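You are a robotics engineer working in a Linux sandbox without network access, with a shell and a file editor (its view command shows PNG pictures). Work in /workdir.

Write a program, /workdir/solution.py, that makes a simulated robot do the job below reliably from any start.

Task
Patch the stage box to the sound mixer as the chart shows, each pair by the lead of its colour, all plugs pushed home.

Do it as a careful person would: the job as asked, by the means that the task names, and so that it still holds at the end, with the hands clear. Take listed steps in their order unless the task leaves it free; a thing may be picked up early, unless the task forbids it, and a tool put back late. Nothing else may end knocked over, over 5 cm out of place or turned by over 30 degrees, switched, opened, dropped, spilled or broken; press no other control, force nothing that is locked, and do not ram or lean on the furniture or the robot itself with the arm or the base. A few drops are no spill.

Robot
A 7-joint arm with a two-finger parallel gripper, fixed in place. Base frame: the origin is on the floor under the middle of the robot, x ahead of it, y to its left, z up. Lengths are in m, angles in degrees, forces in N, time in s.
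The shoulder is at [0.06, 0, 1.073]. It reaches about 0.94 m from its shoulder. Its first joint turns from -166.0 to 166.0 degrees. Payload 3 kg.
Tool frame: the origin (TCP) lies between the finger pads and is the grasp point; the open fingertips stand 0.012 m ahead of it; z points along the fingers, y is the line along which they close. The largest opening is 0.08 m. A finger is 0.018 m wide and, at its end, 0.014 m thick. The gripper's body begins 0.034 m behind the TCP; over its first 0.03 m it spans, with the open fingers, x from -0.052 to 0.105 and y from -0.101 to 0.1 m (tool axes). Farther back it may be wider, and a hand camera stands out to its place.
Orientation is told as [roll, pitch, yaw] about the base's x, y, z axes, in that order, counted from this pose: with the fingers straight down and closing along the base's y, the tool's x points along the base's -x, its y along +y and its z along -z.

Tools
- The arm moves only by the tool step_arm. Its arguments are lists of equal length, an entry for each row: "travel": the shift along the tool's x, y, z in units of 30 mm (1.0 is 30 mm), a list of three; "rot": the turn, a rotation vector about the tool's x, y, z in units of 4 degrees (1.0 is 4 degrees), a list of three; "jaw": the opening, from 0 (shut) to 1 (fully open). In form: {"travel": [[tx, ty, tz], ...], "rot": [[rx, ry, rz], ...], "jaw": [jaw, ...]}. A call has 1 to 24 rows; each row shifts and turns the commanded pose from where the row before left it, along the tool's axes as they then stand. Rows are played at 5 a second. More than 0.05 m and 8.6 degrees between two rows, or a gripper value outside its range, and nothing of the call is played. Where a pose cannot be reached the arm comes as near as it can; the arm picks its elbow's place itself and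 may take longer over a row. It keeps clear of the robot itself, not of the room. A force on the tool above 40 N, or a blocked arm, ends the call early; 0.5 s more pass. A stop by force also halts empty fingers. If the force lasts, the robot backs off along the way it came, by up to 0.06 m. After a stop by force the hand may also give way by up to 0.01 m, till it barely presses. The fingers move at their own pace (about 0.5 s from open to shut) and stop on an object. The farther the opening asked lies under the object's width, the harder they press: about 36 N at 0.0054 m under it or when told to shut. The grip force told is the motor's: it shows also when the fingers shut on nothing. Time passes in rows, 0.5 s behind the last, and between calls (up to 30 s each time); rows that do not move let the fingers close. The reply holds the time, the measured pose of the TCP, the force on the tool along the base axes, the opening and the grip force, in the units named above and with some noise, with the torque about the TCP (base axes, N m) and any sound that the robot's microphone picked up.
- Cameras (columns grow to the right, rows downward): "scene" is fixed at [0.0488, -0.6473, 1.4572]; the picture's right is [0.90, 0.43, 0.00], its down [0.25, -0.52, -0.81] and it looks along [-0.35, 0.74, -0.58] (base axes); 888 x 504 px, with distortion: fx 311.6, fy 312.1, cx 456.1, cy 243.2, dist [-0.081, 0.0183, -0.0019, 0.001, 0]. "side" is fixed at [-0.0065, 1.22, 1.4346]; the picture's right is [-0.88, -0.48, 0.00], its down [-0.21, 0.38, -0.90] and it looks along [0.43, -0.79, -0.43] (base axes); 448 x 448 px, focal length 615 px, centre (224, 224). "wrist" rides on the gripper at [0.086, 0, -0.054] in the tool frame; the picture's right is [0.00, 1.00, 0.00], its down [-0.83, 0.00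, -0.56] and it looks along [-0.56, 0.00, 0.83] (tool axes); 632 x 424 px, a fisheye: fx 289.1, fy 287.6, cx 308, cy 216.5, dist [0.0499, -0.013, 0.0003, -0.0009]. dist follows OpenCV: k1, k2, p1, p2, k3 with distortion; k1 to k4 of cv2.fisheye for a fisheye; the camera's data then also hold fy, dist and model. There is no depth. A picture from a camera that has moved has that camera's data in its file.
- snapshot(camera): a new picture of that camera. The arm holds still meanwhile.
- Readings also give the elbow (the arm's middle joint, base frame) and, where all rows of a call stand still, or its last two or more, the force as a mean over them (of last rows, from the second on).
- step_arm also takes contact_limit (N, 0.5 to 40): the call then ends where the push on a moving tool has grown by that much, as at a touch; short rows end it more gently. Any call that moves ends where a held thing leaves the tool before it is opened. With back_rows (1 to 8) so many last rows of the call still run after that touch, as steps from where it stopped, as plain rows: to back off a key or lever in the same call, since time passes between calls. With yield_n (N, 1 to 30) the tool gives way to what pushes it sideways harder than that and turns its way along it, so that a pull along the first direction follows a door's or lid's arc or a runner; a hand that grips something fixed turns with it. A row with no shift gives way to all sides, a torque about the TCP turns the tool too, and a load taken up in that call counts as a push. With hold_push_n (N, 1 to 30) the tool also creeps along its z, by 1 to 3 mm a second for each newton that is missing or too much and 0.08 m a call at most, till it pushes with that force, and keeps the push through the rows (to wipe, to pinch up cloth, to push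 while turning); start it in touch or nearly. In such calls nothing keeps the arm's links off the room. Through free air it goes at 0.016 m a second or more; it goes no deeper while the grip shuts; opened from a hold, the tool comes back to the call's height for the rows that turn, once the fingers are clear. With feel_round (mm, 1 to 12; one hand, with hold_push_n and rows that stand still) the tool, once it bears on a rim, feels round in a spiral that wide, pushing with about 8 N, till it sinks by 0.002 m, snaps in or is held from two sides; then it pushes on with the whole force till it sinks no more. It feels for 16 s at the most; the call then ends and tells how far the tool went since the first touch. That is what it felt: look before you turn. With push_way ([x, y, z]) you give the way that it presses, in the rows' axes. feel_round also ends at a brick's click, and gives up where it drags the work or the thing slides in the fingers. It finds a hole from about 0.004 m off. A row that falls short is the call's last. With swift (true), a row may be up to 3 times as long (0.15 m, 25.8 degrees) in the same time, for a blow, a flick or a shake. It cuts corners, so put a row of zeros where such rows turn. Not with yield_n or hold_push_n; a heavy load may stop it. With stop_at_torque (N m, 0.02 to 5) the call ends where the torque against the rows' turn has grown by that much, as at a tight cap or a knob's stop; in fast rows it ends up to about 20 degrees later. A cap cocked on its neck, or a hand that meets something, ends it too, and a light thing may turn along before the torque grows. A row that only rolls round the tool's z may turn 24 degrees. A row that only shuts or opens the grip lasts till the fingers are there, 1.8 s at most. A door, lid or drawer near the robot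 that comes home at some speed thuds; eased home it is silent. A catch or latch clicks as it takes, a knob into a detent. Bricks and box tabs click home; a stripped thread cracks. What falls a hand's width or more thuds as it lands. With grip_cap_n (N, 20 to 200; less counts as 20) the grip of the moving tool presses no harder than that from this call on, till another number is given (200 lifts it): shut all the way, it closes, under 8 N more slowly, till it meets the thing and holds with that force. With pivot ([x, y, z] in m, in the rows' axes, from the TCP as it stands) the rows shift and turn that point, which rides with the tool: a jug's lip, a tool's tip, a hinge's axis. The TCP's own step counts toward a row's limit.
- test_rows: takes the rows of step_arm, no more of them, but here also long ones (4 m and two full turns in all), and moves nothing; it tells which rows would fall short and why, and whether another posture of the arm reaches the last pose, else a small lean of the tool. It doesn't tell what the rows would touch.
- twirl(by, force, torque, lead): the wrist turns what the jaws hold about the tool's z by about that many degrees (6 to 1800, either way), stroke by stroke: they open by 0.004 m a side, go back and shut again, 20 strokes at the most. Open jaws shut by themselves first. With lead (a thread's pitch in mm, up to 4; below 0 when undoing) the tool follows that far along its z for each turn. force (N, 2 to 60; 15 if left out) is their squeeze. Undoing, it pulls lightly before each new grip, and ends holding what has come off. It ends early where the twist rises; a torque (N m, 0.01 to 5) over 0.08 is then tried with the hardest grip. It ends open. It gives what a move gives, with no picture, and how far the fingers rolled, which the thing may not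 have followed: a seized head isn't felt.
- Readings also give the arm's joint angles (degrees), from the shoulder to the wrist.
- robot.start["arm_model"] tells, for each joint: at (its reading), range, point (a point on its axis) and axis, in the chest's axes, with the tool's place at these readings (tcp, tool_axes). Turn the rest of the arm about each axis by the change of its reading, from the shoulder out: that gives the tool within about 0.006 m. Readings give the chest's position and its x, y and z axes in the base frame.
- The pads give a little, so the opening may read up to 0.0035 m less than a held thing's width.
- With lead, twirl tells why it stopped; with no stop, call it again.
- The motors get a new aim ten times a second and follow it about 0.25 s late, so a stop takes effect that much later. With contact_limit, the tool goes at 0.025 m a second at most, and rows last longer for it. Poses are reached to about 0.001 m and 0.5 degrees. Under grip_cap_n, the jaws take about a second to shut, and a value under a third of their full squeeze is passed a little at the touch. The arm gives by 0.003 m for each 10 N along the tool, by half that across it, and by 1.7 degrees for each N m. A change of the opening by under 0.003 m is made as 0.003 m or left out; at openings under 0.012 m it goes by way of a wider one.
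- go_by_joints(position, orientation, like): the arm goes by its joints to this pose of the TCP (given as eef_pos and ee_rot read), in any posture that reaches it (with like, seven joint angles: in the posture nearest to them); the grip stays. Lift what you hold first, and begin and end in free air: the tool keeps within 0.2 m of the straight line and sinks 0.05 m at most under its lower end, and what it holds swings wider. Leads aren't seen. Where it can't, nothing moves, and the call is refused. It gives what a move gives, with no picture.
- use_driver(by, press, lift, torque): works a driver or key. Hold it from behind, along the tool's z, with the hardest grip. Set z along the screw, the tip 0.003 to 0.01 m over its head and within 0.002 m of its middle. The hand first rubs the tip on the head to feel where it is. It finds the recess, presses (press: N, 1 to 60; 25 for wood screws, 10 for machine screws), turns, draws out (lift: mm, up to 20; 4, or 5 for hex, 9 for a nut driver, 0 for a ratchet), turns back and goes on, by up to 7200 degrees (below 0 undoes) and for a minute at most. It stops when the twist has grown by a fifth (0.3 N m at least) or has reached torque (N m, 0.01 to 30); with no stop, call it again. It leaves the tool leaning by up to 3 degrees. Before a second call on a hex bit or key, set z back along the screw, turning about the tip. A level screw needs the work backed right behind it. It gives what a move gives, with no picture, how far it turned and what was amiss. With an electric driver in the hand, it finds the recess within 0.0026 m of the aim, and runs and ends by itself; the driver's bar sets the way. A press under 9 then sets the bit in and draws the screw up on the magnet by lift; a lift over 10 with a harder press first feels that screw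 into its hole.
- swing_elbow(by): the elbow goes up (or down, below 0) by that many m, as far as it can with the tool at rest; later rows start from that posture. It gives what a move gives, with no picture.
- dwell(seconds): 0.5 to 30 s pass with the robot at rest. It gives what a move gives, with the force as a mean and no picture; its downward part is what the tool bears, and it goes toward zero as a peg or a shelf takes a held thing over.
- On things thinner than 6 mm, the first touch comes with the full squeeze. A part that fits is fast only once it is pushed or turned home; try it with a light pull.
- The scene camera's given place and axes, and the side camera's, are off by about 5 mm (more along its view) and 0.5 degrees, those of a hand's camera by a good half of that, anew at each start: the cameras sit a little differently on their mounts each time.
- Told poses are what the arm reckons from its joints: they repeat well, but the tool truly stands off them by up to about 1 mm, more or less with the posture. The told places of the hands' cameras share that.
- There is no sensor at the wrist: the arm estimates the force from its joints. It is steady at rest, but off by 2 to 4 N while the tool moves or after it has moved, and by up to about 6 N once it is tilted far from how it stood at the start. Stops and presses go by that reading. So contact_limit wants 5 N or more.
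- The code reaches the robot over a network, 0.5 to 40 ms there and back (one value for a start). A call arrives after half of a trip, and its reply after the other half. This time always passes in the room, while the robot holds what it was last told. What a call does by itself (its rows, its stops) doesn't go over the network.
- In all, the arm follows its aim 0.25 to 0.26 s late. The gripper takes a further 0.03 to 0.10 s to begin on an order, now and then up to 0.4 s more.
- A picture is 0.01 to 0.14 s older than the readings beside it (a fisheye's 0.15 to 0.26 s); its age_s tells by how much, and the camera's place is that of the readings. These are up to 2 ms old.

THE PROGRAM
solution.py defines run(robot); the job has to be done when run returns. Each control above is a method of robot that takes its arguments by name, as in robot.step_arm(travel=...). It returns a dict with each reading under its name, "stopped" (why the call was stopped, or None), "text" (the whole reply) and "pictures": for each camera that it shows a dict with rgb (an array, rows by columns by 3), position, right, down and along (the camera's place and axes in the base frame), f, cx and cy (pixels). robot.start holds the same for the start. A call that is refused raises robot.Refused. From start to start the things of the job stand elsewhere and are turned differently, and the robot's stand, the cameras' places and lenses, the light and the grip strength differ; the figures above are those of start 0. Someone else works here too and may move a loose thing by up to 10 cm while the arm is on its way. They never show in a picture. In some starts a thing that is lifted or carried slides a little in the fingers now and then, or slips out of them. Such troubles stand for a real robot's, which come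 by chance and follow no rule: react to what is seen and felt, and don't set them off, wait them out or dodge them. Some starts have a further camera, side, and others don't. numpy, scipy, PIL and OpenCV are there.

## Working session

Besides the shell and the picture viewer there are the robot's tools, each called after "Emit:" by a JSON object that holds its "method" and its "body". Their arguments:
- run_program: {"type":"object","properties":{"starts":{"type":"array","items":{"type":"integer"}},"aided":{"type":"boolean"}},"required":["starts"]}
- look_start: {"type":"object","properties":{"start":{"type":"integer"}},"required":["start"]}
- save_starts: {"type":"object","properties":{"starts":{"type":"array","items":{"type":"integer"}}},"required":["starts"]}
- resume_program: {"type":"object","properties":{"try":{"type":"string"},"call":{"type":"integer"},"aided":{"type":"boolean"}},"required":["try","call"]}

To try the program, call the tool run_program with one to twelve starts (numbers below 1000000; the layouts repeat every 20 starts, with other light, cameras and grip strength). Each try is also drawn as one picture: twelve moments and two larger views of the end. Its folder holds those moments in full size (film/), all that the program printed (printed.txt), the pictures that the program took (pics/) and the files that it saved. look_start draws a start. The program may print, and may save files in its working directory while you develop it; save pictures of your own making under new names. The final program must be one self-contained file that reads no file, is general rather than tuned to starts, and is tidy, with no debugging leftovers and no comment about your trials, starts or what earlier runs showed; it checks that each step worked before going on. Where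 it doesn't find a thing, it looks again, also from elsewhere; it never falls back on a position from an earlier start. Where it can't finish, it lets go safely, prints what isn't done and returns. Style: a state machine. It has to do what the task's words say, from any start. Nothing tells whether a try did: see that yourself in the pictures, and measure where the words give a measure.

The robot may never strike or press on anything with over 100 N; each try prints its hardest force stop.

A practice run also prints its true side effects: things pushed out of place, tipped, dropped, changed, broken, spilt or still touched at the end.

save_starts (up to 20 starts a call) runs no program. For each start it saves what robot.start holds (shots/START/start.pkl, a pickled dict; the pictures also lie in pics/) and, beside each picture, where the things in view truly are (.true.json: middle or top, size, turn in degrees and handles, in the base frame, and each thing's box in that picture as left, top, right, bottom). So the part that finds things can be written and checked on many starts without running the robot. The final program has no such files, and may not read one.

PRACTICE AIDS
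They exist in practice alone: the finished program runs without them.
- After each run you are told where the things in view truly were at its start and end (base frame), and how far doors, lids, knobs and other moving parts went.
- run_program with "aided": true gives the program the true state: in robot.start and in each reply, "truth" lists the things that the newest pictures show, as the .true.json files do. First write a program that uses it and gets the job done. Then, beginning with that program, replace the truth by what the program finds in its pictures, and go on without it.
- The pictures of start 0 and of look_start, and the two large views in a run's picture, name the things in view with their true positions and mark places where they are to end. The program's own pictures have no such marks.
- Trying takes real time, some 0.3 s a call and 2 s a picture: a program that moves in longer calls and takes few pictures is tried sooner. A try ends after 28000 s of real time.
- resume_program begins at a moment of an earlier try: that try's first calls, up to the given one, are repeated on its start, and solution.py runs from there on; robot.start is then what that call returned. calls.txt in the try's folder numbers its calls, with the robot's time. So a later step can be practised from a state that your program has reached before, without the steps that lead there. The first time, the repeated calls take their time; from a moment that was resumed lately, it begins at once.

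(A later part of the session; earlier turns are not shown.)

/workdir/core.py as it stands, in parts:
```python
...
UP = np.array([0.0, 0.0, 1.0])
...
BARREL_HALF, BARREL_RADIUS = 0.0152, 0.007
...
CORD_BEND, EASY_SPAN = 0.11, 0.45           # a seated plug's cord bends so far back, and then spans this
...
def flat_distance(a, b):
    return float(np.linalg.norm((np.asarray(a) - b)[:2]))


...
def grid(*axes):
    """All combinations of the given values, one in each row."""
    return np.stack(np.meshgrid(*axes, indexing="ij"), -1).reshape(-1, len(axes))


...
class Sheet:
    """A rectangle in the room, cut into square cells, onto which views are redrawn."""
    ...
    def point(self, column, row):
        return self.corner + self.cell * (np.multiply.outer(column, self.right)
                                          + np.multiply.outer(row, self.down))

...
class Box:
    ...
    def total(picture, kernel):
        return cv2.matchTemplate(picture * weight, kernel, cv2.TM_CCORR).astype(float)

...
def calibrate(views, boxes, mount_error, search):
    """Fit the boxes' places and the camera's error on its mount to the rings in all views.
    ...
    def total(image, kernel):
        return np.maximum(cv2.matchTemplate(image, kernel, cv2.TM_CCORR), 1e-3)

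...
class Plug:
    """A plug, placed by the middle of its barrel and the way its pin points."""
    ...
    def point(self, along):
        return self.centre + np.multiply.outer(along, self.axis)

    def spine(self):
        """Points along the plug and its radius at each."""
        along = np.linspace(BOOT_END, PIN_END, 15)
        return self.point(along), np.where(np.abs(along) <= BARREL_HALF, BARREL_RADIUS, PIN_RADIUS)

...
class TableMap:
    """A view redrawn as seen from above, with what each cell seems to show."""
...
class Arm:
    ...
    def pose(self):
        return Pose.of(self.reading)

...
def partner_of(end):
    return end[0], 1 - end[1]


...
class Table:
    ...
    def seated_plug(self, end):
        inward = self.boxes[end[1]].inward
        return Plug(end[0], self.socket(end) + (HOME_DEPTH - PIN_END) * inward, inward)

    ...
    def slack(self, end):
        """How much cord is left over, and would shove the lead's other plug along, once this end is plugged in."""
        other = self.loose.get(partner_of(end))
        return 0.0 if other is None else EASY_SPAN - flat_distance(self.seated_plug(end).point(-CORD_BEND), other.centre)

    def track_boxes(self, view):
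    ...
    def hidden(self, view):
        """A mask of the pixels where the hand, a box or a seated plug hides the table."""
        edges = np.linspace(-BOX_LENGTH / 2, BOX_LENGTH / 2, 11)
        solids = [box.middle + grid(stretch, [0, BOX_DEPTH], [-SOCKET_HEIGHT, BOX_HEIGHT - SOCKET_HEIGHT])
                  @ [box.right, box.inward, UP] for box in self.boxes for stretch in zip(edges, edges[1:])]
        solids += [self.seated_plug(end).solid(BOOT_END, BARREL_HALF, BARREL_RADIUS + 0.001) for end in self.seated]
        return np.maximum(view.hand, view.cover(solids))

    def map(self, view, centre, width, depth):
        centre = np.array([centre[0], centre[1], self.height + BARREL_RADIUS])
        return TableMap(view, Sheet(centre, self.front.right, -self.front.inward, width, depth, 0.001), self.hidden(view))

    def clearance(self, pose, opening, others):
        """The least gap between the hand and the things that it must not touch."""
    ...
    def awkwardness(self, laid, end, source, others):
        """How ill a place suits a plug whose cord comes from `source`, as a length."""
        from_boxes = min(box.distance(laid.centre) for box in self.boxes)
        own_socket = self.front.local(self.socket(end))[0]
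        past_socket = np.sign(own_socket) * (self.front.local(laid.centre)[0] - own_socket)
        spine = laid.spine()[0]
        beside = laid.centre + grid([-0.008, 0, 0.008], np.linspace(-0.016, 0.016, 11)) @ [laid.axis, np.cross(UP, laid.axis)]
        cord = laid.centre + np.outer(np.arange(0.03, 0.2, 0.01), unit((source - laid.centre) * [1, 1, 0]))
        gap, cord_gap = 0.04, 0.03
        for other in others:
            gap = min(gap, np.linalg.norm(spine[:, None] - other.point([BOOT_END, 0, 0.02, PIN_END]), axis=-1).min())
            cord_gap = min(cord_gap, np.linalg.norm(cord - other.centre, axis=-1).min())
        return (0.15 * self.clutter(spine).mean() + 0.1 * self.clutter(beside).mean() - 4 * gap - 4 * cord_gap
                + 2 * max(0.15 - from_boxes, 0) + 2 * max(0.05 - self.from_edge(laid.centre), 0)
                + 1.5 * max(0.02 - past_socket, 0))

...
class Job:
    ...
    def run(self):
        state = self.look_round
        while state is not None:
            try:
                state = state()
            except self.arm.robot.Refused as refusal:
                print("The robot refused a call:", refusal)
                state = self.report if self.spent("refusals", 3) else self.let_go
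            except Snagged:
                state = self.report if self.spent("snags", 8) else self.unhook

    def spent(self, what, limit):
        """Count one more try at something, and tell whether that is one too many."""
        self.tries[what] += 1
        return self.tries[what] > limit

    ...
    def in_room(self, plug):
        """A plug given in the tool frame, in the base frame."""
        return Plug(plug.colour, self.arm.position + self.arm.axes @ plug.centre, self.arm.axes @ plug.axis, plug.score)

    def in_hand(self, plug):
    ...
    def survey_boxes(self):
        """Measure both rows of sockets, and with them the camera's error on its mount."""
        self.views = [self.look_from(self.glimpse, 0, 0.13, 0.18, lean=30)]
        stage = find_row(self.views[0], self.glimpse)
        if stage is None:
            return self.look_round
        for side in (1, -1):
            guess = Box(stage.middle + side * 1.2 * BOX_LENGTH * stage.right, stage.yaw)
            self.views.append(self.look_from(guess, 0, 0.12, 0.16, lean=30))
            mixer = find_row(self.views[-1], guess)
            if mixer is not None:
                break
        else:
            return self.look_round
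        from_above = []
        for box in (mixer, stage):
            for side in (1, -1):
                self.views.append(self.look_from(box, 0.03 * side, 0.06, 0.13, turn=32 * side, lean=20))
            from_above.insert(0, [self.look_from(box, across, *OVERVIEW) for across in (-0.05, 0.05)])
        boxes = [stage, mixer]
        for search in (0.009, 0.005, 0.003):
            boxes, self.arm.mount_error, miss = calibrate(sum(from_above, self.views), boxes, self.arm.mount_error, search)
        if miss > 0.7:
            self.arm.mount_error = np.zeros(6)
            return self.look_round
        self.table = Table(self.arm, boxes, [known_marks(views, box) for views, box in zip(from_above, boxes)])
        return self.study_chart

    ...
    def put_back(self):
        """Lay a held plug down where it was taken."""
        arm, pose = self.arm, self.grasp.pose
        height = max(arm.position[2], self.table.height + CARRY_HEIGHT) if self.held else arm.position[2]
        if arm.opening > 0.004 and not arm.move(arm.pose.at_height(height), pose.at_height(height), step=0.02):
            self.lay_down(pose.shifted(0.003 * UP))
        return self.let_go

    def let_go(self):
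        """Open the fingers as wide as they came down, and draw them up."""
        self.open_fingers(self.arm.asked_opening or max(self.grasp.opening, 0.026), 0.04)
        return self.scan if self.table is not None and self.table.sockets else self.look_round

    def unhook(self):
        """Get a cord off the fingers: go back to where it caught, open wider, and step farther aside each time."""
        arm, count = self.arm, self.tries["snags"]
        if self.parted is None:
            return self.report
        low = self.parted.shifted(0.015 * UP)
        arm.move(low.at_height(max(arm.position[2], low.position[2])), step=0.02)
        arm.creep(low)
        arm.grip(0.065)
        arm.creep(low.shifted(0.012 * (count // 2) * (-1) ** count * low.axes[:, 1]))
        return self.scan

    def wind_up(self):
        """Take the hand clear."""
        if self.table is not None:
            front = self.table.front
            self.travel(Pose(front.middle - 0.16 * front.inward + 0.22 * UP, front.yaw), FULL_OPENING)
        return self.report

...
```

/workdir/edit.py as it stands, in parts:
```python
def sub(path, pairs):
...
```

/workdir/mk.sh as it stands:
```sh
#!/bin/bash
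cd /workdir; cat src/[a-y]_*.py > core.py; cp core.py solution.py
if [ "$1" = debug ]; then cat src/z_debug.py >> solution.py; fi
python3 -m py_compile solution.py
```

```bash
cd /workdir; cp -r src src_bak_035; ./mk.sh; awk 'length>120 {print FILENAME": "FNR": "length": "$0}' src/[a-y]_*.py; python3 - <<'E'
import ast,re
s=open('core.py').read(); t=ast.parse(s)
names=set()
for n in ast.walk(t):
    if isinstance(n,(ast.FunctionDef,ast.ClassDef)): names.add(n.name)
    if isinstance(n,ast.alias): names.add(n.asname or n.name)
for n in t.body:
    if isinstance(n,ast.Assign):
        for x in ast.walk(n.targets[0]):
            if isinstance(x,ast.Name): names.add(x.id)
for n in ast.walk(t):
    if isinstance(n,ast.Attribute) and isinstance(n.ctx,ast.Store): names.add(n.attr)
print([n for n in names if len(re.findall(r'\b'+n+r'\b',s))<2])
# unused locals / args
for f in ast.walk(t):
    if isinstance(f,ast.FunctionDef):
        st={x.id for x in ast.walk(f) if isinstance(x,ast.Name) and isinstance(x.ctx,ast.Store)}|{a.arg for a in f.args.args}
        ld={x.id for x in ast.walk(f) if isinstance(x,ast.Name) and isinstance(x.ctx,ast.Load)}
        u=st-ld-{'_','self'}
        if u: print(f.name,u)
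E
cat src/z_debug.py | head -115; cat edit.py
```

```text
src/b_boxes.py: 123: 122:     spread = (total(image ** 2, ones) - sum_image ** 2 / count) * (total(weight, pattern ** 2) - sum_pattern ** 2 / count)
src/f_room.py: 92: 121:         return 0.0 if other is None else EASY_SPAN - flat_distance(self.seated_plug(end).point(-CORD_BEND), other.centre)
src/f_room.py: 113: 122:         return TableMap(view, Sheet(centre, self.front.right, -self.front.inward, width, depth, 0.001), self.hidden(view))
src/f_room.py: 174: 122:             both_ways = [(turn, lean) for lean in (0, 10, 18, 24, 28)] + [(turn + 180, -lean) for lean in (0, 10, 20, 30)]
src/f_room.py: 223: 126:         beside = laid.centre + grid([-0.008, 0, 0.008], np.linspace(-0.016, 0.016, 11)) @ [laid.axis, np.cross(UP, laid.axis)]
src/g_job.py: 97: 122:         return Plug(plug.colour, (plug.centre - self.arm.position) @ self.arm.axes, plug.axis @ self.arm.axes, plug.score)
src/g_job.py: 139: 123:             boxes, self.arm.mount_error, miss = calibrate(sum(from_above, self.views), boxes, self.arm.mount_error, search)
src/g_job.py: 174: 125:         return sorted((end for end in table.sockets if end not in table.seated and self.tries["failed", end] < 12), key=turn)
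[]


# ---------------- debug only ----------------
from copy import deepcopy
import pickle, time, traceback
np.set_printoptions(precision=4, suppress=True, linewidth=200)
LOG = []; LINES = []
STOP_AFTER = None
RESUME = None
def say(*a): LINES.append(" ".join(str(x) for x in a))
def mm(v): return np.round(np.asarray(v) * 1000, 1).tolist()
_look = Arm.look
def look(self):
    v = _look(self); LOG.append(dict(reading={k: x for k, x in self.reading.items() if k not in ('pictures', 'text','truth')}, mount=self.mount_error.copy(), state=CUR[0], end=CUR[1], truth=TRUTH[0]))
    say(f"  pic {len(LOG)}"); return v
Arm.look = look
CUR = [None, None]; TRUTH = [None]; NCALL = [0]
_play = Arm.play
def play(self, travel, rot, **o):
    r = _play(self, travel, rot, **o); x = self.reading
    F = np.array(x['wrist_force'])
    if QUIET[0] is not None: QUIET[0].append(x); return r
    if r or 'grip_cap_n' in o or 'feel_round' in o or x.get('heard') or np.linalg.norm(F) > 8 or 'short' in x['text']:
        say(f"  call{NCALL[0]} t{x['t']:.0f} {o} F{x['wrist_force']} op{x['opening']} rot{x['ee_rot']} heard={x.get('heard')} stop={r}", 'SHORT' if 'short' in x['text'] else '')
    return r
Arm.play = play
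_unt = Arm.untwist
def untwist(self):
    a = self.reading['joint angles']; t = self.reading['t']; _unt(self); say('  untwist', a, self.reading['joint angles'], round(self.reading['t'] - t, 1), self.reading['stopped'])
Arm.untwist = untwist
_free = Table.free_place
def free_place(self, end, g, d):
    t = time.process_time(); p = _free(self, end, g, d)
    if CUR[0] != 'choose' or p is None: say('  place', end, d.name, f"grasp op{g.opening} yaw{wrap(g.pose.yaw - self.front.yaw):.0f} lean{g.pose.lean:.0f} roll{g.pose.roll:.0f} room{g.room*1000:.1f} ->", None if p is None else (mm(self.front.local(p.position)[:2]), round(wrap(p.yaw - self.front.yaw))), f"{time.process_time() - t:.1f}s")
    return p
Table.free_place = free_place
_fit = fit_plug
def fit_plug(g, view, slack, pin=True):
    p = _fit(g, view, slack, pin); side = unit(np.cross(UP, g.axis)); d = p.centre - g.centre
    say(f"  fit {p.colour} d{mm([d @ g.axis, d @ side, d[2]])} yaw{wrap(p.yaw - g.yaw):.1f} slope{p.slope:.1f} z{p.centre[2]:.4f} s{p.score:.2f}")
    LOG[-1].setdefault('fits', []).append((deepcopy(g.__dict__), deepcopy(p.__dict__), slack)); return p
_gap = Job.gap
def gap(self, end, view):
    d = _gap(self, end, view); say(f"  gap {end} {d if d is None else round(d * 1000, 1)} heard={self.arm.heard}"); return d
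Job.gap = gap
_push = Job.ease_in
def ease_in(self, way, most):
    QUIET[0] = []; inward = self.table.boxes[self.end[1]].inward; p0 = self.arm.position; d0 = self.depth() if self.held else 0
    r = _push(self, way, most); R = QUIET[0]; QUIET[0] = None
    say(f"  push from {d0 * 1000:.1f} way {way * 1000:.1f} most {most:.0f} stiff {r}:", ' '.join(f"{(np.array(x['eef_pos']) - p0) @ inward * 1000:.1f}/{-inward @ x['wrist_force']:.0f}{'*' if x.get('heard') else ''}" for x in R), 'grip', R[-1]['grip_force'] if R else '')
    return r
Job.ease_in = ease_in
_stroke = Arm.stroke
def stroke(self, d):
    p0 = self.position; r = _stroke(self, d); say(f"  stroke {(self.position - p0) @ d * 1000:.1f} heard={self.heard}"); return r
Arm.stroke = stroke
_desc = Job.descend
def descend(self, pose):
    r = _desc(self, pose); say(f"  descend {r} miss{mm((self.arm.position - pose.position) @ pose.axes)} F{self.arm.reading['wrist_force']}"); return r
Job.descend = descend
QUIET = [None]; TR = []
_track = track_box
def track_box(view, box, marks):
    f = _track(view, box, marks); e = [0, 5]
    if f is not None:
        s = match_marks(top_marks(view, f, 0.05), marks); TR.append((s[45:56, 45:56].max(), max(s[45:56, :21].max(), s[45:56, 80:].max())))
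    if f is None or np.abs(f.socket(e) - box.socket(e)).max() > 0.0007: say('  track', None if f is None else (mm(box.local(f.socket(e))[:, :2] - box.local(box.socket(e))[:, :2])))
    return f
class Rob:
    def __init__(s, r): s.r = r; s.start = r.start; s.Refused = r.Refused
    def __getattr__(s, n):
        f = getattr(s.r, n)
        def g(**k):
            x = f(**k); NCALL[0] += 1
            if n == 'snapshot': TRUTH[0] = x.get('truth')
            return x
        return g
def run(robot):
    rob = Rob(robot); t0 = time.process_time(); short = []
    if RESUME:
        import base64, zlib
        S = pickle.loads(zlib.decompress(base64.b64decode(RESUME))); rob.start = {**S['start'], **robot.start}
    job = Job(rob)
    if RESUME:
        job.arm.mount_error = S['mount']; job.arm.shoulder = S['shoulder']
        T = job.table = Table(job.arm, [Box(*b) for b in S['boxes']], S['marks']); T.sockets = S['sockets']; T.seated = S['seated']; T.edge = Box(*S['edge'])
        job.home = set(T.seated); job.snapped = set(T.seated); job.look_round = lambda: job.scan
    def wrap_state(name):
        f = getattr(Job, name)
        def g(self):
            CUR[:] = name, self.end
            say(f"{name} {self.end if name not in ('scan', 'choose') else ''} call{NCALL[0]} t{self.arm.reading['t']:.0f}")
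            n = f(self); T = self.table
            if name == 'survey_boxes' and T: say('  ', T.boxes, mm(self.arm.mount_error[:3]), np.degrees(self.arm.mount_error[3:]))
            if name == 'study_chart': say('  ', T.sockets)
            if name == 'scan':
                if T.edge is not None and not hasattr(T,'said'): T.said = say('   edge', mm(T.front.local(T.edge.middle)[1]), T.edge.yaw)
                say('  ', ' '.join(f"{e[0][0]}{e[1]}:{p.score:.2f}({T.front.local(p.centre)[0]*1000:.0f},{T.front.local(p.centre)[1]*1000:.0f},{wrap(p.yaw-T.front.yaw):.0f})" for e, p in T.loose.items()))
            if name == 'aim' and self.held: say('  held', mm(self.held.centre), self.held.axis, 'hole', mm(self.hole - T.socket(self.end)) if hasattr(self, 'hole') else '')
            if T and LOG: LOG[-1]['table'] = dict(boxes=[(b.middle, b.yaw) for b in T.boxes], sockets=dict(T.sockets), seated=set(T.seated), loose={e: p.__dict__.copy() for e, p in T.loose.items()})
            if name in ('pick_up', 'move_aside', 'put_back', 'press', 'unhook') : short.append(f"{self.purpose.name[:2].lower() if name == 'move_aside' else name[:2] if name != 'pick_up' else ''}{self.end[0][0]}{self.end[1]}" + ('' if n.__name__ == 'carry' or name != 'pick_up' else '!'))
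            if STOP_AFTER and STOP_AFTER(name, self): return None
            return n
        g.__name__ = name
        setattr(Job, name, g)
    for name in STATES: 
        if hasattr(Job, name): wrap_state(name)
    try: job.run()
    except Exception: say(traceback.format_exc()); print(traceback.format_exc()[-600:])
    print(' '.join(short), f"| pics {len(LOG)} calls {NCALL[0]} cpu {time.process_time() - t0:.0f}", 'track min %.2f margin %.2f' % (min(a for a, b in TR), min(a - b for a, b in TR)) if TR else '')
    pickle.dump(LOG, open('log.pkl', 'wb')); open('trace.txt', 'w').write("\n".join(LINES))
STATES = "look_round survey_boxes study_chart scan choose pick_up move_aside carry aim insert release check press inspect put_back let_go unhook wind_up".split()
def sub(path, pairs):
    s=open(path).read()
    for a,b in pairs:
        if isinstance(a,tuple):
            i=s.index(a[0]); j=s.index(a[1],i) if a[1] else len(s); s=s[:i]+b+s[j:]
        else:
            assert a in s,(path,a); s=s.replace(a,b)
    open(path,'w').write(s)
```

```bash
cd /workdir; cat > t36.py <<'E'
import glob,re
for f in sorted(glob.glob('runs/0[23]*/trace.txt')):
    L=open(f).read().split('\n'); prev=None; acts=[]
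    for l in L:
        if re.match(r'^   [a-z][01]:',l):
            cur={m[0]:tuple(map(int,m[1:])) for m in re.findall(r'([a-z][01]):[\d.]+\((-?\d+),(-?\d+),(-?\d+)\)',l)}
            if prev and not any('descend' in a for a in acts):
                mv={k:(prev[k],cur[k]) for k in cur if k in prev and abs(cur[k][0]-prev[k][0])+abs(cur[k][1]-prev[k][1])>20}
                if mv: print(f.split('/')[1],[a[:28] for a in acts if a.startswith(('pick','move'))],mv)
            prev=cur; acts=[]
        else: acts.append(l)
E
python3 t36.py | cut -c1-260 | tail -30; ls runs | wc -l; ls -d runs/0[23]*/ | wc -l
```

```text
025_start55 ["move_aside ('white', 1) call"] {'w1': ((-140, 69, 73), (-18, 119, -145))}
99
40
```

```bash
cd /workdir; python3 - <<'E'
import glob,re,ast
import numpy as np
for f in sorted(glob.glob('runs/0*/trace.txt')):
    big=[]
    for l in open(f):
        if l.startswith('  track'):
            try:
                v=ast.literal_eval(l[8:].strip())
            except Exception: continue
            if v is None: big.append(None)
            elif np.abs(v).max()>15: big.append(v)
    if big: print(f.split('/')[1],big[:4])
E
ls runs | tr '\n' ' '
```

```text
023_start35 [[[-3.5, -15.8], [-4.0, -1.0]]]
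024_start27 [[[3.3, -0.7], [2.6, -18.1]], None, None, None]
025_start53 [[[-2.8, -16.3], [-3.5, 0.7]]]
025_start55 [[[46.9, 121.7], [38.9, 65.7]], None, None, None]
030_start75 [[[39.5, -0.0], [39.5, 0.4]]]
002_start0 003_start0 004_start0 004_start1 004_start2 004_start3 004_start4 004_start5 004_start6 004_start7 004_start8 004_start9 005_start10 005_start13 005_start14 005_start15 005_start17 005_start18 005_start19 005_start3 005_start4 005_start6 005_start7 005_start8 006_start0 007_start3 008_start3 009_start3 010_start0 010_start2 010_start3 010_start4 011_start0 011_start3 012_start0 012_start2 012_start3 012_start4 013_start21 013_start25 013_start26 013_start27 013_start28 013_start29 013_start30 013_start31 014_start32 014_start33 014_start34 014_start35 014_start36 014_start37 014_start38 014_start39 015_start27 016_start35 017_start35 018_start35 019_start35 020_start35 021_start35 022_start34 023_start35 024_start27 025_start47 025_start53 025_start54 025_start55 026_start55 027_start55 028_start55 029_start55 030_start60 030_start62 030_start74 030_start75 032_start208 032_start218 032_start74 032_start75 033_start200 033_start201 033_start203 033_start205 033_start206 033_start207 033_start209 033_start210 033_start211 033_start212 033_start213 033_start217 034_start55 035_start202 035_start204 035_start212 035_start214 035_start215 035_start216 
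```

```bash
cd /workdir; cat > e40.py <<'E'
from edit import sub
sub('src/b_boxes.py',[
("""    spread = (total(image ** 2, ones) - sum_image ** 2 / count) * (total(weight, pattern ** 2) - sum_pattern ** 2 / count)
""","""    spread = total(image ** 2, ones) - sum_image ** 2 / count
    spread *= total(weight, pattern ** 2) - sum_pattern ** 2 / count
""")])
sub('src/f_room.py',[
("""        other = self.loose.get(partner_of(end))
        return 0.0 if other is None else EASY_SPAN - flat_distance(self.seated_plug(end).point(-CORD_BEND), other.centre)
""","""        other, bend = self.loose.get(partner_of(end)), self.seated_plug(end).point(-CORD_BEND)
        return 0.0 if other is None else EASY_SPAN - flat_distance(bend, other.centre)
"""),
("""        centre = np.array([centre[0], centre[1], self.height + BARREL_RADIUS])
        return TableMap(view, Sheet(centre, self.front.right, -self.front.inward, width, depth, 0.001), self.hidden(view))
""","""        centre = np.array([centre[0], centre[1], self.height + BARREL_RADIUS])
        sheet = Sheet(centre, self.front.right, -self.front.inward, width, depth, 0.001)
        return TableMap(view, sheet, self.hidden(view))
"""),
("""            both_ways = [(turn, lean) for lean in (0, 10, 18, 24, 28)] + [(turn + 180, -lean) for lean in (0, 10, 20, 30)]
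""","""            both_ways = [(turn, lean) for lean in (0, 10, 18, 24, 28)]
            both_ways += [(turn + 180, -lean) for lean in (0, 10, 20, 30)]
"""),
("""        spine = laid.spine()[0]
        beside = laid.centre + grid([-0.008, 0, 0.008], np.linspace(-0.016, 0.016, 11)) @ [laid.axis, np.cross(UP, laid.axis)]
""","""        spine, side = laid.spine()[0], np.cross(UP, laid.axis)
        beside = laid.centre + grid([-0.008, 0, 0.008], np.linspace(-0.016, 0.016, 11)) @ [laid.axis, side]
""")])
sub('src/g_job.py',[
("""                state = self.report if self.spent("refusals", 3) else self.let_go
            except Snagged:
                state = self.report if self.spent("snags", 8) else self.unhook
""","""                state = self.give_up if self.spent("refusals", 3) else self.let_go
            except Snagged:
                state = self.give_up if self.spent("snags", 8) else self.unhook
"""),
("""        return Plug(plug.colour, self.arm.position + self.arm.axes @ plug.centre, self.arm.axes @ plug.axis, plug.score)
""","""        pose = self.arm.pose
        return replace(plug, centre=pose.position + pose.axes @ plug.centre, axis=pose.axes @ plug.axis)
"""),
("""        return Plug(plug.colour, (plug.centre - self.arm.position) @ self.arm.axes, plug.axis @ self.arm.axes, plug.score)
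""","""        pose = self.arm.pose
        return replace(plug, centre=(plug.centre - pose.position) @ pose.axes, axis=plug.axis @ pose.axes)
"""),
("""        boxes = [stage, mixer]
        for search in (0.009, 0.005, 0.003):
            boxes, self.arm.mount_error, miss = calibrate(sum(from_above, self.views), boxes, self.arm.mount_error, search)
""","""        boxes, all_views = [stage, mixer], sum(from_above, self.views)
        for search in (0.009, 0.005, 0.003):
            boxes, self.arm.mount_error, miss = calibrate(all_views, boxes, self.arm.mount_error, search)
"""),
("""        return sorted((end for end in table.sockets if end not in table.seated and self.tries["failed", end] < 12), key=turn)
""","""        ends = [end for end in table.sockets if end not in table.seated and self.tries["failed", end] < 12]
        return sorted(ends, key=turn)
"""),
("""        if self.parted is None:
            return self.report
""","""        if self.parted is None:
            return self.give_up
"""),
("""    def wind_up(self):
""","""    def give_up(self):
        \"\"\"Lay down whatever is in the fingers, and take the hand clear if that can be done.\"\"\"
        if self.spent("givings up", 1):
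            return self.report
        if self.grasp is not None and self.arm.asked_opening == 0:
            self.put_back()
            self.let_go()
        return self.wind_up

    def wind_up(self):
""")])
E
PYTHONPATH=. python3 e40.py && ./mk.sh debug && awk 'length>120' core.py | wc -l
```

```text
0
```

Emit:
{"method": "run_program", "body": {"starts": [1000,1001,1002,1003,1004,1005,1006,1007,1008,1009,1010,1011], "aided": false}}

```text
start 1000: the program ran to its end; ended at 1070 s after 747 calls; force stops 0; side effects: none; picture: runs/036_start1000/film.png
truly, at the start (base frame, m): red lead middle [0.538, 0.246, 0.743]; red plug middle [0.546, 0.536, 0.747], turned 178.0 degrees; red plug middle [0.531, -0.044, 0.747], turned -2.0 degrees; yellow lead middle [0.42, 0.11, 0.743]; yellow plug middle [0.43, 0.4, 0.747], turned 176.0 degrees; yellow plug middle [0.412, -0.18, 0.747], turned 2.0 degrees; green lead middle [0.611, 0.271, 0.743]; green plug middle [0.619, 0.561, 0.747], turned 177.0 degrees; green plug middle [0.617, -0.018, 0.747], turned 5.0 degrees; blue lead middle [0.468, 0.087, 0.744]; blue plug middle [0.481, 0.376, 0.747], turned 0.0 degrees; blue plug middle [0.459, -0.202, 0.747], turned -177.0 degrees; white lead middle [0.582, 0.093, 0.743]; white plug middle [0.604, 0.382, 0.747], turned -3.0 degrees; white plug middle [0.558, -0.196, 0.747], turned 175.0 degrees; orange lead middle [0.461, 0.205, 0.744]
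truly, at the end (base frame, m): red lead middle [0.514, 0.241, 0.755]; red plug middle [0.633, 0.434, 0.78], turned -84.0 degrees; red plug middle [0.638, 0.079, 0.78], turned -89.0 degrees; yellow lead middle [0.494, 0.251, 0.757]; yellow plug middle [0.636, 0.394, 0.78], turned -83.0 degrees; yellow plug middle [0.636, 0.119, 0.78], turned 103.0 degrees; green lead middle [0.526, 0.181, 0.758]; green plug middle [0.639, 0.354, 0.78], turned -85.0 degrees; green plug middle [0.641, -0.001, 0.78], turned -88.0 degrees; blue lead middle [0.516, 0.129, 0.758]; blue plug middle [0.643, 0.314, 0.78], turned -84.0 degrees; blue plug middle [0.643, -0.041, 0.78], turned -89.0 degrees; white lead middle [0.553, 0.113, 0.756]; white plug middle [0.646, 0.274, 0.78], turned 92.0 degrees; white plug middle [0.639, 0.039, 0.78], turned -87.0 degrees; orange lead middle [0.51, 0.073, 0.758]
All leads are plugged in as the chart shows.
dry0 mag1 y1 dro1 o0 puo0 o0 r1 pur1 r1 maw0 w0 puw0 w0 b0 w1 g1 mag0 g0 y0 b1 prb1 o1 r0 | pics 124 calls 747 cpu 47 track min 0.85 margin 0.24

start 1001: the program ran to its end; ended at 933 s after 670 calls; force stops 0; side effects: none; picture: runs/036_start1001/film.png
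truly, at the start (base frame, m): red lead middle [0.278, 0.461, 0.743]; red plug middle [0.08, 0.673, 0.747], turned -137.0 degrees; red plug middle [0.477, 0.251, 0.747], turned 44.0 degrees; yellow lead middle [0.361, 0.267, 0.745]; yellow plug middle [0.139, 0.45, 0.747], turned -135.0 degrees; yellow plug middle [0.596, 0.098, 0.747], turned 53.0 degrees; green lead middle [0.325, 0.512, 0.743]; green plug middle [0.125, 0.723, 0.747], turned -136.0 degrees; green plug middle [0.522, 0.3, 0.747], turned 44.0 degrees; blue lead middle [0.331, 0.372, 0.743]; blue plug middle [0.125, 0.576, 0.747], turned 60.0 degrees; blue plug middle [0.537, 0.168, 0.747], turned -137.0 degrees; white lead middle [0.448, 0.406, 0.743]; white plug middle [0.248, 0.617, 0.747], turned -138.0 degrees; white plug middle [0.648, 0.197, 0.747], turned 43.0 degrees; orange lead middle [0.243, 0.401, 0.743]
truly, at the end (base frame, m): red lead middle [0.259, 0.465, 0.759]; red plug middle [0.226, 0.664, 0.78], turned -45.0 degrees; red plug middle [0.486, 0.432, 0.78], turned 130.0 degrees; yellow lead middle [0.255, 0.45, 0.759]; yellow plug middle [0.254, 0.636, 0.78], turned 132.0 degrees; yellow plug middle [0.461, 0.464, 0.78], turned 130.0 degrees; green lead middle [0.316, 0.407, 0.755]; green plug middle [0.282, 0.607, 0.78], turned -45.0 degrees; green plug middle [0.536, 0.37, 0.78], turned -54.0 degrees; blue lead middle [0.343, 0.368, 0.757]; blue plug middle [0.31, 0.579, 0.78], turned -4.0 degrees; blue plug middle [0.56, 0.338, 0.78], turned -54.0 degrees; white lead middle [0.349, 0.357, 0.757]; white plug middle [0.338, 0.55, 0.78], turned 132.0 degrees; white plug middle [0.511, 0.401, 0.78], turned -52.0 degrees; orange lead middle [0.373, 0.321, 0.758]
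All leads are plugged in as the chart shows.
dro1 mao0 o0 dry0 y1 r1 maw0 w0 b0 mag1 w1 g1 mag0 g0 y0 b1 o1 r0 | pics 109 calls 670 cpu 42 track min 0.90 margin 0.36

start 1002: the program ran to its end; ended at 917 s after 657 calls; force stops 0; side effects: none; picture: runs/036_start1002/film.png
truly, at the start (base frame, m): red lead middle [0.372, 0.528, 0.743]; red plug middle [0.174, 0.74, 0.747], turned -137.0 degrees; red plug middle [0.571, 0.318, 0.747], turned 44.0 degrees; yellow lead middle [0.401, 0.326, 0.744]; yellow plug middle [0.211, 0.542, 0.747], turned -125.0 degrees; yellow plug middle [0.607, 0.13, 0.747], turned 58.0 degrees; green lead middle [0.485, 0.492, 0.743]; green plug middle [0.28, 0.697, 0.747], turned -135.0 degrees; green plug middle [0.692, 0.289, 0.747], turned 46.0 degrees; blue lead middle [0.468, 0.336, 0.743]; blue plug middle [0.271, 0.549, 0.747], turned 51.0 degrees; blue plug middle [0.666, 0.124, 0.747], turned -139.0 degrees; white lead middle [0.549, 0.391, 0.743]; white plug middle [0.335, 0.587, 0.747], turned 56.0 degrees; white plug middle [0.763, 0.195, 0.747], turned 60.0 degrees; orange lead middle [0.331, 0.419, 0.743]
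truly, at the end (base frame, m): red lead middle [0.351, 0.49, 0.758]; red plug middle [0.32, 0.685, 0.78], turned -42.0 degrees; red plug middle [0.575, 0.458, 0.78], turned 142.0 degrees; yellow lead middle [0.348, 0.469, 0.757]; yellow plug middle [0.35, 0.658, 0.78], turned -34.0 degrees; yellow plug middle [0.547, 0.486, 0.78], turned 137.0 degrees; green lead middle [0.422, 0.428, 0.754]; green plug middle [0.38, 0.631, 0.78], turned 136.0 degrees; green plug middle [0.632, 0.401, 0.78], turned -46.0 degrees; blue lead middle [0.45, 0.387, 0.762]; blue plug middle [0.409, 0.604, 0.78], turned -31.0 degrees; blue plug middle [0.661, 0.373, 0.78], turned -47.0 degrees; white lead middle [0.453, 0.378, 0.757]; white plug middle [0.439, 0.577, 0.78], turned -40.0 degrees; white plug middle [0.604, 0.429, 0.78], turned -45.0 degrees; orange lead middle [0.488, 0.341, 0.76]
All leads are plugged in as the chart shows.
dro1 o0 pro0 dry0 y1! y1 r1 maw0 w0 b0 w1 mag0 g0 mag1 g1 y0 b1 o1 r0 | pics 114 calls 657 cpu 42 track min 0.90 margin 0.37

start 1003: the program ran to its end; ended at 1011 s after 716 calls; force stops 0; side effects: none; picture: runs/036_start1003/film.png
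truly, at the start (base frame, m): red lead middle [0.422, 0.549, 0.743]; red plug middle [0.224, 0.761, 0.747], turned -137.0 degrees; red plug middle [0.621, 0.339, 0.747], turned 44.0 degrees; yellow lead middle [0.416, 0.385, 0.743]; yellow plug middle [0.204, 0.583, 0.747], turned -135.0 degrees; yellow plug middle [0.628, 0.188, 0.747], turned 51.0 degrees; green lead middle [0.459, 0.566, 0.743]; green plug middle [0.258, 0.775, 0.747], turned -137.0 degrees; green plug middle [0.661, 0.358, 0.747], turned 45.0 degrees; blue lead middle [0.475, 0.431, 0.744]; blue plug middle [0.255, 0.62, 0.747], turned 44.0 degrees; blue plug middle [0.689, 0.236, 0.747], turned -132.0 degrees; white lead middle [0.539, 0.449, 0.743]; white plug middle [0.339, 0.659, 0.747], turned 53.0 degrees; white plug middle [0.74, 0.24, 0.747], turned 56.0 degrees; orange lead middle [0.387, 0.49, 0.743]
truly, at the end (base frame, m): red lead middle [0.394, 0.527, 0.757]; red plug middle [0.378, 0.74, 0.78], turned -41.0 degrees; red plug middle [0.6, 0.471, 0.78], turned 156.0 degrees; yellow lead middle [0.388, 0.508, 0.757]; yellow plug middle [0.407, 0.714, 0.78], turned -38.0 degrees; yellow plug middle [0.573, 0.5, 0.78], turned 149.0 degrees; green lead middle [0.453, 0.483, 0.756]; green plug middle [0.438, 0.688, 0.78], turned -40.0 degrees; green plug middle [0.656, 0.413, 0.78], turned 135.0 degrees; blue lead middle [0.482, 0.433, 0.759]; blue plug middle [0.468, 0.662, 0.78], turned -21.0 degrees; blue plug middle [0.683, 0.385, 0.78], turned -48.0 degrees; white lead middle [0.51, 0.468, 0.757]; white plug middle [0.498, 0.635, 0.78], turned 137.0 degrees; white plug middle [0.628, 0.442, 0.78], turned -41.0 degrees; orange lead middle [0.521, 0.386, 0.758]
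All leads are plugged in as the chart shows.
dry0 puy0 dry0 y1 dro1 o0 mar1 r1 maw0 w0 puw0 w0 b0 mag1 w1 g1 mag0 g0 y0 b1 o1 r0 prr0 | pics 124 calls 716 cpu 50 track min 0.89 margin 0.36

start 1004: the program ran to its end; ended at 1085 s after 766 calls; force stops 0; side effects: none; picture: runs/036_start1004/film.png
truly, at the start (base frame, m): red lead middle [0.346, 0.512, 0.743]; red plug middle [0.137, 0.712, 0.747], turned -134.0 degrees; red plug middle [0.557, 0.312, 0.747], turned 47.0 degrees; yellow lead middle [0.43, 0.303, 0.743]; yellow plug middle [0.225, 0.509, 0.747], turned -137.0 degrees; yellow plug middle [0.635, 0.099, 0.747], turned 47.0 degrees; green lead middle [0.399, 0.579, 0.743]; green plug middle [0.23, 0.808, 0.747], turned 26.0 degrees; green plug middle [0.594, 0.365, 0.747], turned -143.0 degrees; blue lead middle [0.427, 0.417, 0.743]; blue plug middle [0.218, 0.618, 0.747], turned 55.0 degrees; blue plug middle [0.636, 0.216, 0.747], turned -136.0 degrees; white lead middle [0.484, 0.472, 0.743]; white plug middle [0.257, 0.652, 0.747], turned 59.0 degrees; white plug middle [0.711, 0.292, 0.747], turned -139.0 degrees; orange lead middle [0.273, 0.504, 0.743]
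truly, at the end (base frame, m): red lead middle [0.311, 0.533, 0.758]; red plug middle [0.295, 0.744, 0.78], turned -50.0 degrees; red plug middle [0.523, 0.478, 0.78], turned -48.0 degrees; yellow lead middle [0.3, 0.519, 0.757]; yellow plug middle [0.32, 0.713, 0.78], turned -50.0 degrees; yellow plug middle [0.495, 0.507, 0.78], turned -51.0 degrees; green lead middle [0.372, 0.467, 0.757]; green plug middle [0.345, 0.682, 0.78], turned -49.0 degrees; green plug middle [0.578, 0.42, 0.78], turned 134.0 degrees; blue lead middle [0.394, 0.434, 0.761]; blue plug middle [0.37, 0.65, 0.78], turned 109.0 degrees; blue plug middle [0.605, 0.391, 0.78], turned -48.0 degrees; white lead middle [0.418, 0.414, 0.758]; white plug middle [0.395, 0.619, 0.78], turned -50.0 degrees; white plug middle [0.55, 0.449, 0.78], turned -47.0 degrees; orange lead middle [0.423, 0.384, 0.759]
All leads are plugged in as the chart shows.
dry0 y1 dro1 o0 mar1 r1 maw0 w0 b0 mag1 maw1 w1 g1 mag0 g0 y0! y0! may0 y0 b1 o1 r0 prr0 | pics 128 calls 766 cpu 52 track min 0.90 margin 0.39

start 1005: the program ran to its end; ended at 856 s after 622 calls; force stops 0; side effects: none; picture: runs/036_start1005/film.png
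truly, at the start (base frame, m): red lead middle [0.396, 0.481, 0.743]; red plug middle [0.192, 0.687, 0.747], turned -136.0 degrees; red plug middle [0.602, 0.277, 0.747], turned 46.0 degrees; yellow lead middle [0.4, 0.325, 0.743]; yellow plug middle [0.195, 0.531, 0.747], turned -137.0 degrees; yellow plug middle [0.605, 0.12, 0.747], turned 47.0 degrees; green lead middle [0.46, 0.517, 0.743]; green plug middle [0.253, 0.721, 0.747], turned -135.0 degrees; green plug middle [0.668, 0.315, 0.747], turned 46.0 degrees; blue lead middle [0.431, 0.402, 0.743]; blue plug middle [0.226, 0.607, 0.747], turned 55.0 degrees; blue plug middle [0.635, 0.197, 0.747], turned -137.0 degrees; white lead middle [0.539, 0.363, 0.743]; white plug middle [0.33, 0.564, 0.747], turned 54.0 degrees; white plug middle [0.748, 0.162, 0.747], turned 59.0 degrees; orange lead middle [0.347, 0.412, 0.743]
truly, at the end (base frame, m): red lead middle [0.355, 0.497, 0.759]; red plug middle [0.321, 0.688, 0.78], turned -36.0 degrees; red plug middle [0.585, 0.477, 0.78], turned 130.0 degrees; yellow lead middle [0.352, 0.483, 0.759]; yellow plug middle [0.349, 0.659, 0.78], turned 105.0 degrees; yellow plug middle [0.56, 0.507, 0.78], turned 133.0 degrees; green lead middle [0.42, 0.44, 0.756]; green plug middle [0.378, 0.631, 0.78], turned 133.0 degrees; green plug middle [0.636, 0.414, 0.78], turned 131.0 degrees; blue lead middle [0.439, 0.403, 0.757]; blue plug middle [0.406, 0.603, 0.78], turned 87.0 degrees; blue plug middle [0.661, 0.384, 0.78], turned -52.0 degrees; white lead middle [0.471, 0.425, 0.756]; white plug middle [0.435, 0.575, 0.78], turned 113.0 degrees; white plug middle [0.61, 0.445, 0.78], turned -50.0 degrees; orange lead middle [0.472, 0.353, 0.758]
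All leads are plugged in as the chart shows.
dry0 y1 dro1 o0 r1 maw0 w0 b0 mag1 w1 g1 mag0 g0 y0 b1 o1 r0 | pics 106 calls 622 cpu 40 track min 0.88 margin 0.35

start 1006: the program ran to its end; ended at 946 s after 677 calls; force stops 0; side effects: none; picture: runs/036_start1006/film.png
truly, at the start (base frame, m): red lead middle [0.4, 0.431, 0.743]; red plug middle [0.201, 0.642, 0.747], turned -137.0 degrees; red plug middle [0.6, 0.221, 0.747], turned 44.0 degrees; yellow lead middle [0.45, 0.194, 0.747]; yellow plug middle [0.252, 0.404, 0.747], turned 38.0 degrees; yellow plug middle [0.663, 0.001, 0.747], turned -135.0 degrees; green lead middle [0.442, 0.479, 0.743]; green plug middle [0.244, 0.69, 0.747], turned -137.0 degrees; green plug middle [0.643, 0.27, 0.747], turned 44.0 degrees; blue lead middle [0.415, 0.272, 0.745]; blue plug middle [0.21, 0.468, 0.747], turned 62.0 degrees; blue plug middle [0.601, 0.052, 0.747], turned -130.0 degrees; white lead middle [0.506, 0.365, 0.743]; white plug middle [0.295, 0.564, 0.747], turned 56.0 degrees; white plug middle [0.718, 0.167, 0.747], turned 59.0 degrees; orange lead middle [0.391, 0.365, 0.743]
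truly, at the end (base frame, m): red lead middle [0.361, 0.425, 0.758]; red plug middle [0.325, 0.629, 0.78], turned -48.0 degrees; red plug middle [0.58, 0.395, 0.78], turned 136.0 degrees; yellow lead middle [0.347, 0.412, 0.761]; yellow plug middle [0.351, 0.599, 0.78], turned 148.0 degrees; yellow plug middle [0.553, 0.424, 0.78], turned -45.0 degrees; green lead middle [0.416, 0.379, 0.756]; green plug middle [0.378, 0.569, 0.78], turned -47.0 degrees; green plug middle [0.636, 0.337, 0.78], turned 136.0 degrees; blue lead middle [0.443, 0.333, 0.759]; blue plug middle [0.404, 0.539, 0.78], turned -46.0 degrees; blue plug middle [0.663, 0.308, 0.78], turned -48.0 degrees; white lead middle [0.473, 0.382, 0.757]; white plug middle [0.431, 0.509, 0.78], turned 46.0 degrees; white plug middle [0.608, 0.366, 0.78], turned -46.0 degrees; orange lead middle [0.477, 0.282, 0.757]
All leads are plugged in as the chart shows.
dry0 y1 dro1 o0 pro0 r1 maw0 w0 b0 mag1 w1 g1 mag0 g0 b1 y0 o1 r0 | pics 113 calls 677 cpu 41 track min 0.86 margin 0.31

start 1007: the program ran to its end; ended at 928 s after 668 calls; force stops 0; side effects: none; picture: runs/036_start1007/film.png
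truly, at the start (base frame, m): red lead middle [0.4, 0.561, 0.744]; red plug middle [0.243, 0.804, 0.747], turned -147.0 degrees; red plug middle [0.528, 0.304, 0.747], turned -1.0 degrees; yellow lead middle [0.385, 0.346, 0.743]; yellow plug middle [0.174, 0.545, 0.747], turned -135.0 degrees; yellow plug middle [0.597, 0.148, 0.747], turned 49.0 degrees; green lead middle [0.419, 0.518, 0.744]; green plug middle [0.201, 0.708, 0.747], turned -133.0 degrees; green plug middle [0.636, 0.326, 0.747], turned 48.0 degrees; blue lead middle [0.528, 0.376, 0.743]; blue plug middle [0.315, 0.56, 0.749], turned 125.0 degrees; blue plug middle [0.757, 0.202, 0.747], turned 54.0 degrees; white lead middle [0.481, 0.416, 0.744]; white plug middle [0.26, 0.589, 0.748], turned 75.0 degrees; white plug middle [0.682, 0.209, 0.747], turned -132.0 degrees; orange lead middle [0.352, 0.468, 0.743]
truly, at the end (base frame, m): red lead middle [0.363, 0.519, 0.757]; red plug middle [0.342, 0.731, 0.78], turned -26.0 degrees; red plug middle [0.578, 0.468, 0.78], turned 130.0 degrees; yellow lead middle [0.354, 0.506, 0.759]; yellow plug middle [0.368, 0.7, 0.78], turned -46.0 degrees; yellow plug middle [0.554, 0.499, 0.78], turned -161.0 degrees; green lead middle [0.415, 0.464, 0.761]; green plug middle [0.393, 0.669, 0.78], turned 130.0 degrees; green plug middle [0.628, 0.405, 0.78], turned 128.0 degrees; blue lead middle [0.439, 0.423, 0.757]; blue plug middle [0.419, 0.638, 0.78], turned 128.0 degrees; blue plug middle [0.653, 0.374, 0.78], turned -54.0 degrees; white lead middle [0.413, 0.425, 0.757]; white plug middle [0.445, 0.608, 0.78], turned -50.0 degrees; white plug middle [0.603, 0.436, 0.78], turned -52.0 degrees; orange lead middle [0.467, 0.373, 0.759]
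All leads are plugged in as the chart shows.
dry0 y1 dro1 o0 w0 mar1 r1 b0 mag1 w1 g1 g0 y0 mab1 b1 o1 mar0 r0 | pics 111 calls 668 cpu 42 track min 0.88 margin 0.34

start 1008: the program ran to its end; ended at 957 s after 689 calls; force stops 0; side effects: none; picture: runs/036_start1008/film.png
truly, at the start (base frame, m): red lead middle [0.345, 0.53, 0.744]; red plug middle [0.144, 0.738, 0.747], turned -135.0 degrees; red plug middle [0.547, 0.321, 0.747], turned 47.0 degrees; yellow lead middle [0.368, 0.384, 0.743]; yellow plug middle [0.149, 0.575, 0.747], turned -133.0 degrees; yellow plug middle [0.587, 0.194, 0.747], turned 52.0 degrees; green lead middle [0.391, 0.589, 0.744]; green plug middle [0.195, 0.8, 0.747], turned -138.0 degrees; green plug middle [0.582, 0.373, 0.747], turned 47.0 degrees; blue lead middle [0.491, 0.426, 0.743]; blue plug middle [0.248, 0.584, 0.747], turned 57.0 degrees; blue plug middle [0.733, 0.267, 0.747], turned -125.0 degrees; white lead middle [0.544, 0.448, 0.743]; white plug middle [0.3, 0.602, 0.747], turned 52.0 degrees; white plug middle [0.781, 0.281, 0.747], turned -124.0 degrees; orange lead middle [0.33, 0.473, 0.743]
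truly, at the end (base frame, m): red lead middle [0.322, 0.542, 0.758]; red plug middle [0.285, 0.751, 0.78], turned -45.0 degrees; red plug middle [0.532, 0.504, 0.78], turned 143.0 degrees; yellow lead middle [0.312, 0.523, 0.757]; yellow plug middle [0.314, 0.723, 0.78], turned -38.0 degrees; yellow plug middle [0.501, 0.529, 0.78], turned 156.0 degrees; green lead middle [0.385, 0.49, 0.757]; green plug middle [0.343, 0.695, 0.78], turned 134.0 degrees; green plug middle [0.595, 0.454, 0.78], turned 141.0 degrees; blue lead middle [0.414, 0.452, 0.76]; blue plug middle [0.372, 0.667, 0.78], turned -42.0 degrees; blue plug middle [0.626, 0.429, 0.78], turned -40.0 degrees; white lead middle [0.431, 0.44, 0.756]; white plug middle [0.4, 0.639, 0.78], turned -42.0 degrees; white plug middle [0.564, 0.479, 0.78], turned -39.0 degrees; orange lead middle [0.45, 0.407, 0.758]
All leads are plugged in as the chart shows.
dry0 y1 dro1 mao0 o0 r1 maw0 w0 b0 mag1 w1 g1 mag0 g0 y0 mab1 b1 o1 r0 | pics 114 calls 689 cpu 44 track min 0.91 margin 0.40

start 1009: the program ran to its end; ended at 881 s after 642 calls; force stops 0; side effects: none; picture: runs/036_start1009/film.png
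truly, at the start (base frame, m): red lead middle [0.355, 0.521, 0.743]; red plug middle [0.153, 0.728, 0.747], turned -136.0 degrees; red plug middle [0.559, 0.314, 0.747], turned 45.0 degrees; yellow lead middle [0.391, 0.372, 0.743]; yellow plug middle [0.183, 0.575, 0.747], turned -136.0 degrees; yellow plug middle [0.599, 0.17, 0.747], turned 48.0 degrees; green lead middle [0.41, 0.564, 0.743]; green plug middle [0.205, 0.77, 0.747], turned -136.0 degrees; green plug middle [0.625, 0.371, 0.747], turned 52.0 degrees; blue lead middle [0.428, 0.422, 0.743]; blue plug middle [0.221, 0.626, 0.747], turned 55.0 degrees; blue plug middle [0.634, 0.219, 0.747], turned -137.0 degrees; white lead middle [0.505, 0.437, 0.743]; white plug middle [0.282, 0.623, 0.747], turned 67.0 degrees; white plug middle [0.729, 0.253, 0.747], turned -133.0 degrees; orange lead middle [0.306, 0.478, 0.743]
truly, at the end (base frame, m): red lead middle [0.345, 0.532, 0.758]; red plug middle [0.306, 0.738, 0.78], turned -40.0 degrees; red plug middle [0.564, 0.499, 0.78], turned 137.0 degrees; yellow lead middle [0.338, 0.516, 0.758]; yellow plug middle [0.336, 0.711, 0.78], turned -35.0 degrees; yellow plug middle [0.536, 0.527, 0.78], turned 145.0 degrees; green lead middle [0.404, 0.487, 0.756]; green plug middle [0.366, 0.685, 0.78], turned -40.0 degrees; green plug middle [0.62, 0.442, 0.78], turned 137.0 degrees; blue lead middle [0.436, 0.441, 0.758]; blue plug middle [0.396, 0.658, 0.78], turned 87.0 degrees; blue plug middle [0.649, 0.414, 0.78], turned -49.0 degrees; white lead middle [0.454, 0.453, 0.756]; white plug middle [0.427, 0.632, 0.78], turned -39.0 degrees; white plug middle [0.592, 0.47, 0.78], turned -44.0 degrees; orange lead middle [0.469, 0.397, 0.758]
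All leads are plugged in as the chart shows.
dry0 y1 dro1 o0 r1 w0 b0 mag1 w1 g1 mag0 g0 y0 b1 o1 pro1 r0 | pics 106 calls 642 cpu 39 track min 0.90 margin 0.35

start 1010: the program ran to its end; ended at 893 s after 635 calls; force stops 0; side effects: none; picture: runs/036_start1010/film.png
truly, at the start (base frame, m): red lead middle [0.374, 0.574, 0.743]; red plug middle [0.174, 0.785, 0.747], turned -136.0 degrees; red plug middle [0.581, 0.37, 0.747], turned 48.0 degrees; yellow lead middle [0.399, 0.415, 0.743]; yellow plug middle [0.19, 0.616, 0.747], turned -135.0 degrees; yellow plug middle [0.61, 0.216, 0.747], turned 49.0 degrees; green lead middle [0.415, 0.621, 0.743]; green plug middle [0.208, 0.824, 0.747], turned -135.0 degrees; green plug middle [0.624, 0.419, 0.747], turned 46.0 degrees; blue lead middle [0.46, 0.432, 0.743]; blue plug middle [0.264, 0.647, 0.747], turned 56.0 degrees; blue plug middle [0.655, 0.218, 0.747], turned -140.0 degrees; white lead middle [0.479, 0.488, 0.743]; white plug middle [0.276, 0.695, 0.747], turned 54.0 degrees; white plug middle [0.682, 0.281, 0.747], turned 51.0 degrees; orange lead middle [0.339, 0.541, 0.743]
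truly, at the end (base frame, m): red lead middle [0.354, 0.554, 0.756]; red plug middle [0.325, 0.766, 0.78], turned -40.0 degrees; red plug middle [0.56, 0.525, 0.78], turned -96.0 degrees; yellow lead middle [0.344, 0.542, 0.757]; yellow plug middle [0.356, 0.741, 0.78], turned -37.0 degrees; yellow plug middle [0.531, 0.553, 0.78], turned -64.0 degrees; green lead middle [0.413, 0.519, 0.756]; green plug middle [0.386, 0.715, 0.78], turned -38.0 degrees; green plug middle [0.617, 0.47, 0.78], turned 137.0 degrees; blue lead middle [0.444, 0.468, 0.757]; blue plug middle [0.417, 0.69, 0.78], turned 139.0 degrees; blue plug middle [0.646, 0.442, 0.78], turned -104.0 degrees; white lead middle [0.486, 0.498, 0.755]; white plug middle [0.448, 0.664, 0.78], turned -37.0 degrees; white plug middle [0.588, 0.498, 0.78], turned -44.0 degrees; orange lead middle [0.476, 0.429, 0.758]
All leads are plugged in as the chart shows.
dry0 y1 dro1 o0 mar1 r1 maw0 w0 b0 mag1 w1 g1 mag0 g0 y0 b1 o1 r0 | pics 109 calls 635 cpu 42 track min 0.90 margin 0.38

start 1011: the program ran to its end; ended at 946 s after 659 calls; force stops 0; side effects: none; picture: runs/036_start1011/film.png
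truly, at the start (base frame, m): red lead middle [0.296, 0.441, 0.743]; red plug middle [0.09, 0.644, 0.747], turned 44.0 degrees; red plug middle [0.485, 0.222, 0.747], turned -146.0 degrees; yellow lead middle [0.328, 0.283, 0.743]; yellow plug middle [0.126, 0.491, 0.747], turned -137.0 degrees; yellow plug middle [0.531, 0.076, 0.747], turned 47.0 degrees; green lead middle [0.343, 0.497, 0.744]; green plug middle [0.154, 0.717, 0.747], turned -140.0 degrees; green plug middle [0.53, 0.275, 0.747], turned 35.0 degrees; blue lead middle [0.357, 0.357, 0.743]; blue plug middle [0.148, 0.558, 0.747], turned 74.0 degrees; blue plug middle [0.568, 0.159, 0.747], turned -147.0 degrees; white lead middle [0.471, 0.348, 0.743]; white plug middle [0.242, 0.525, 0.747], turned 64.0 degrees; white plug middle [0.701, 0.17, 0.747], turned 109.0 degrees; orange lead middle [0.271, 0.367, 0.743]
truly, at the end (base frame, m): red lead middle [0.279, 0.429, 0.758]; red plug middle [0.26, 0.622, 0.78], turned -38.0 degrees; red plug middle [0.504, 0.395, 0.78], turned -57.0 degrees; yellow lead middle [0.281, 0.41, 0.758]; yellow plug middle [0.291, 0.597, 0.78], turned -30.0 degrees; yellow plug middle [0.48, 0.427, 0.78], turned 129.0 degrees; green lead middle [0.345, 0.371, 0.758]; green plug middle [0.323, 0.572, 0.78], turned -35.0 degrees; green plug middle [0.552, 0.331, 0.78], turned 127.0 degrees; blue lead middle [0.373, 0.327, 0.759]; blue plug middle [0.354, 0.547, 0.78], turned 85.0 degrees; blue plug middle [0.576, 0.299, 0.78], turned -54.0 degrees; white lead middle [0.393, 0.327, 0.757]; white plug middle [0.385, 0.523, 0.78], turned 136.0 degrees; white plug middle [0.528, 0.363, 0.78], turned -55.0 degrees; orange lead middle [0.4, 0.29, 0.759]
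All leads are plugged in as the chart shows.
dry0 y1 dro1 o0 r1 maw0 w0 b0 mag1 maw1 w1 g1! g1 mag0 g0 y0 b1 o1 r0 | pics 112 calls 659 cpu 44 track min 0.92 margin 0.39
```

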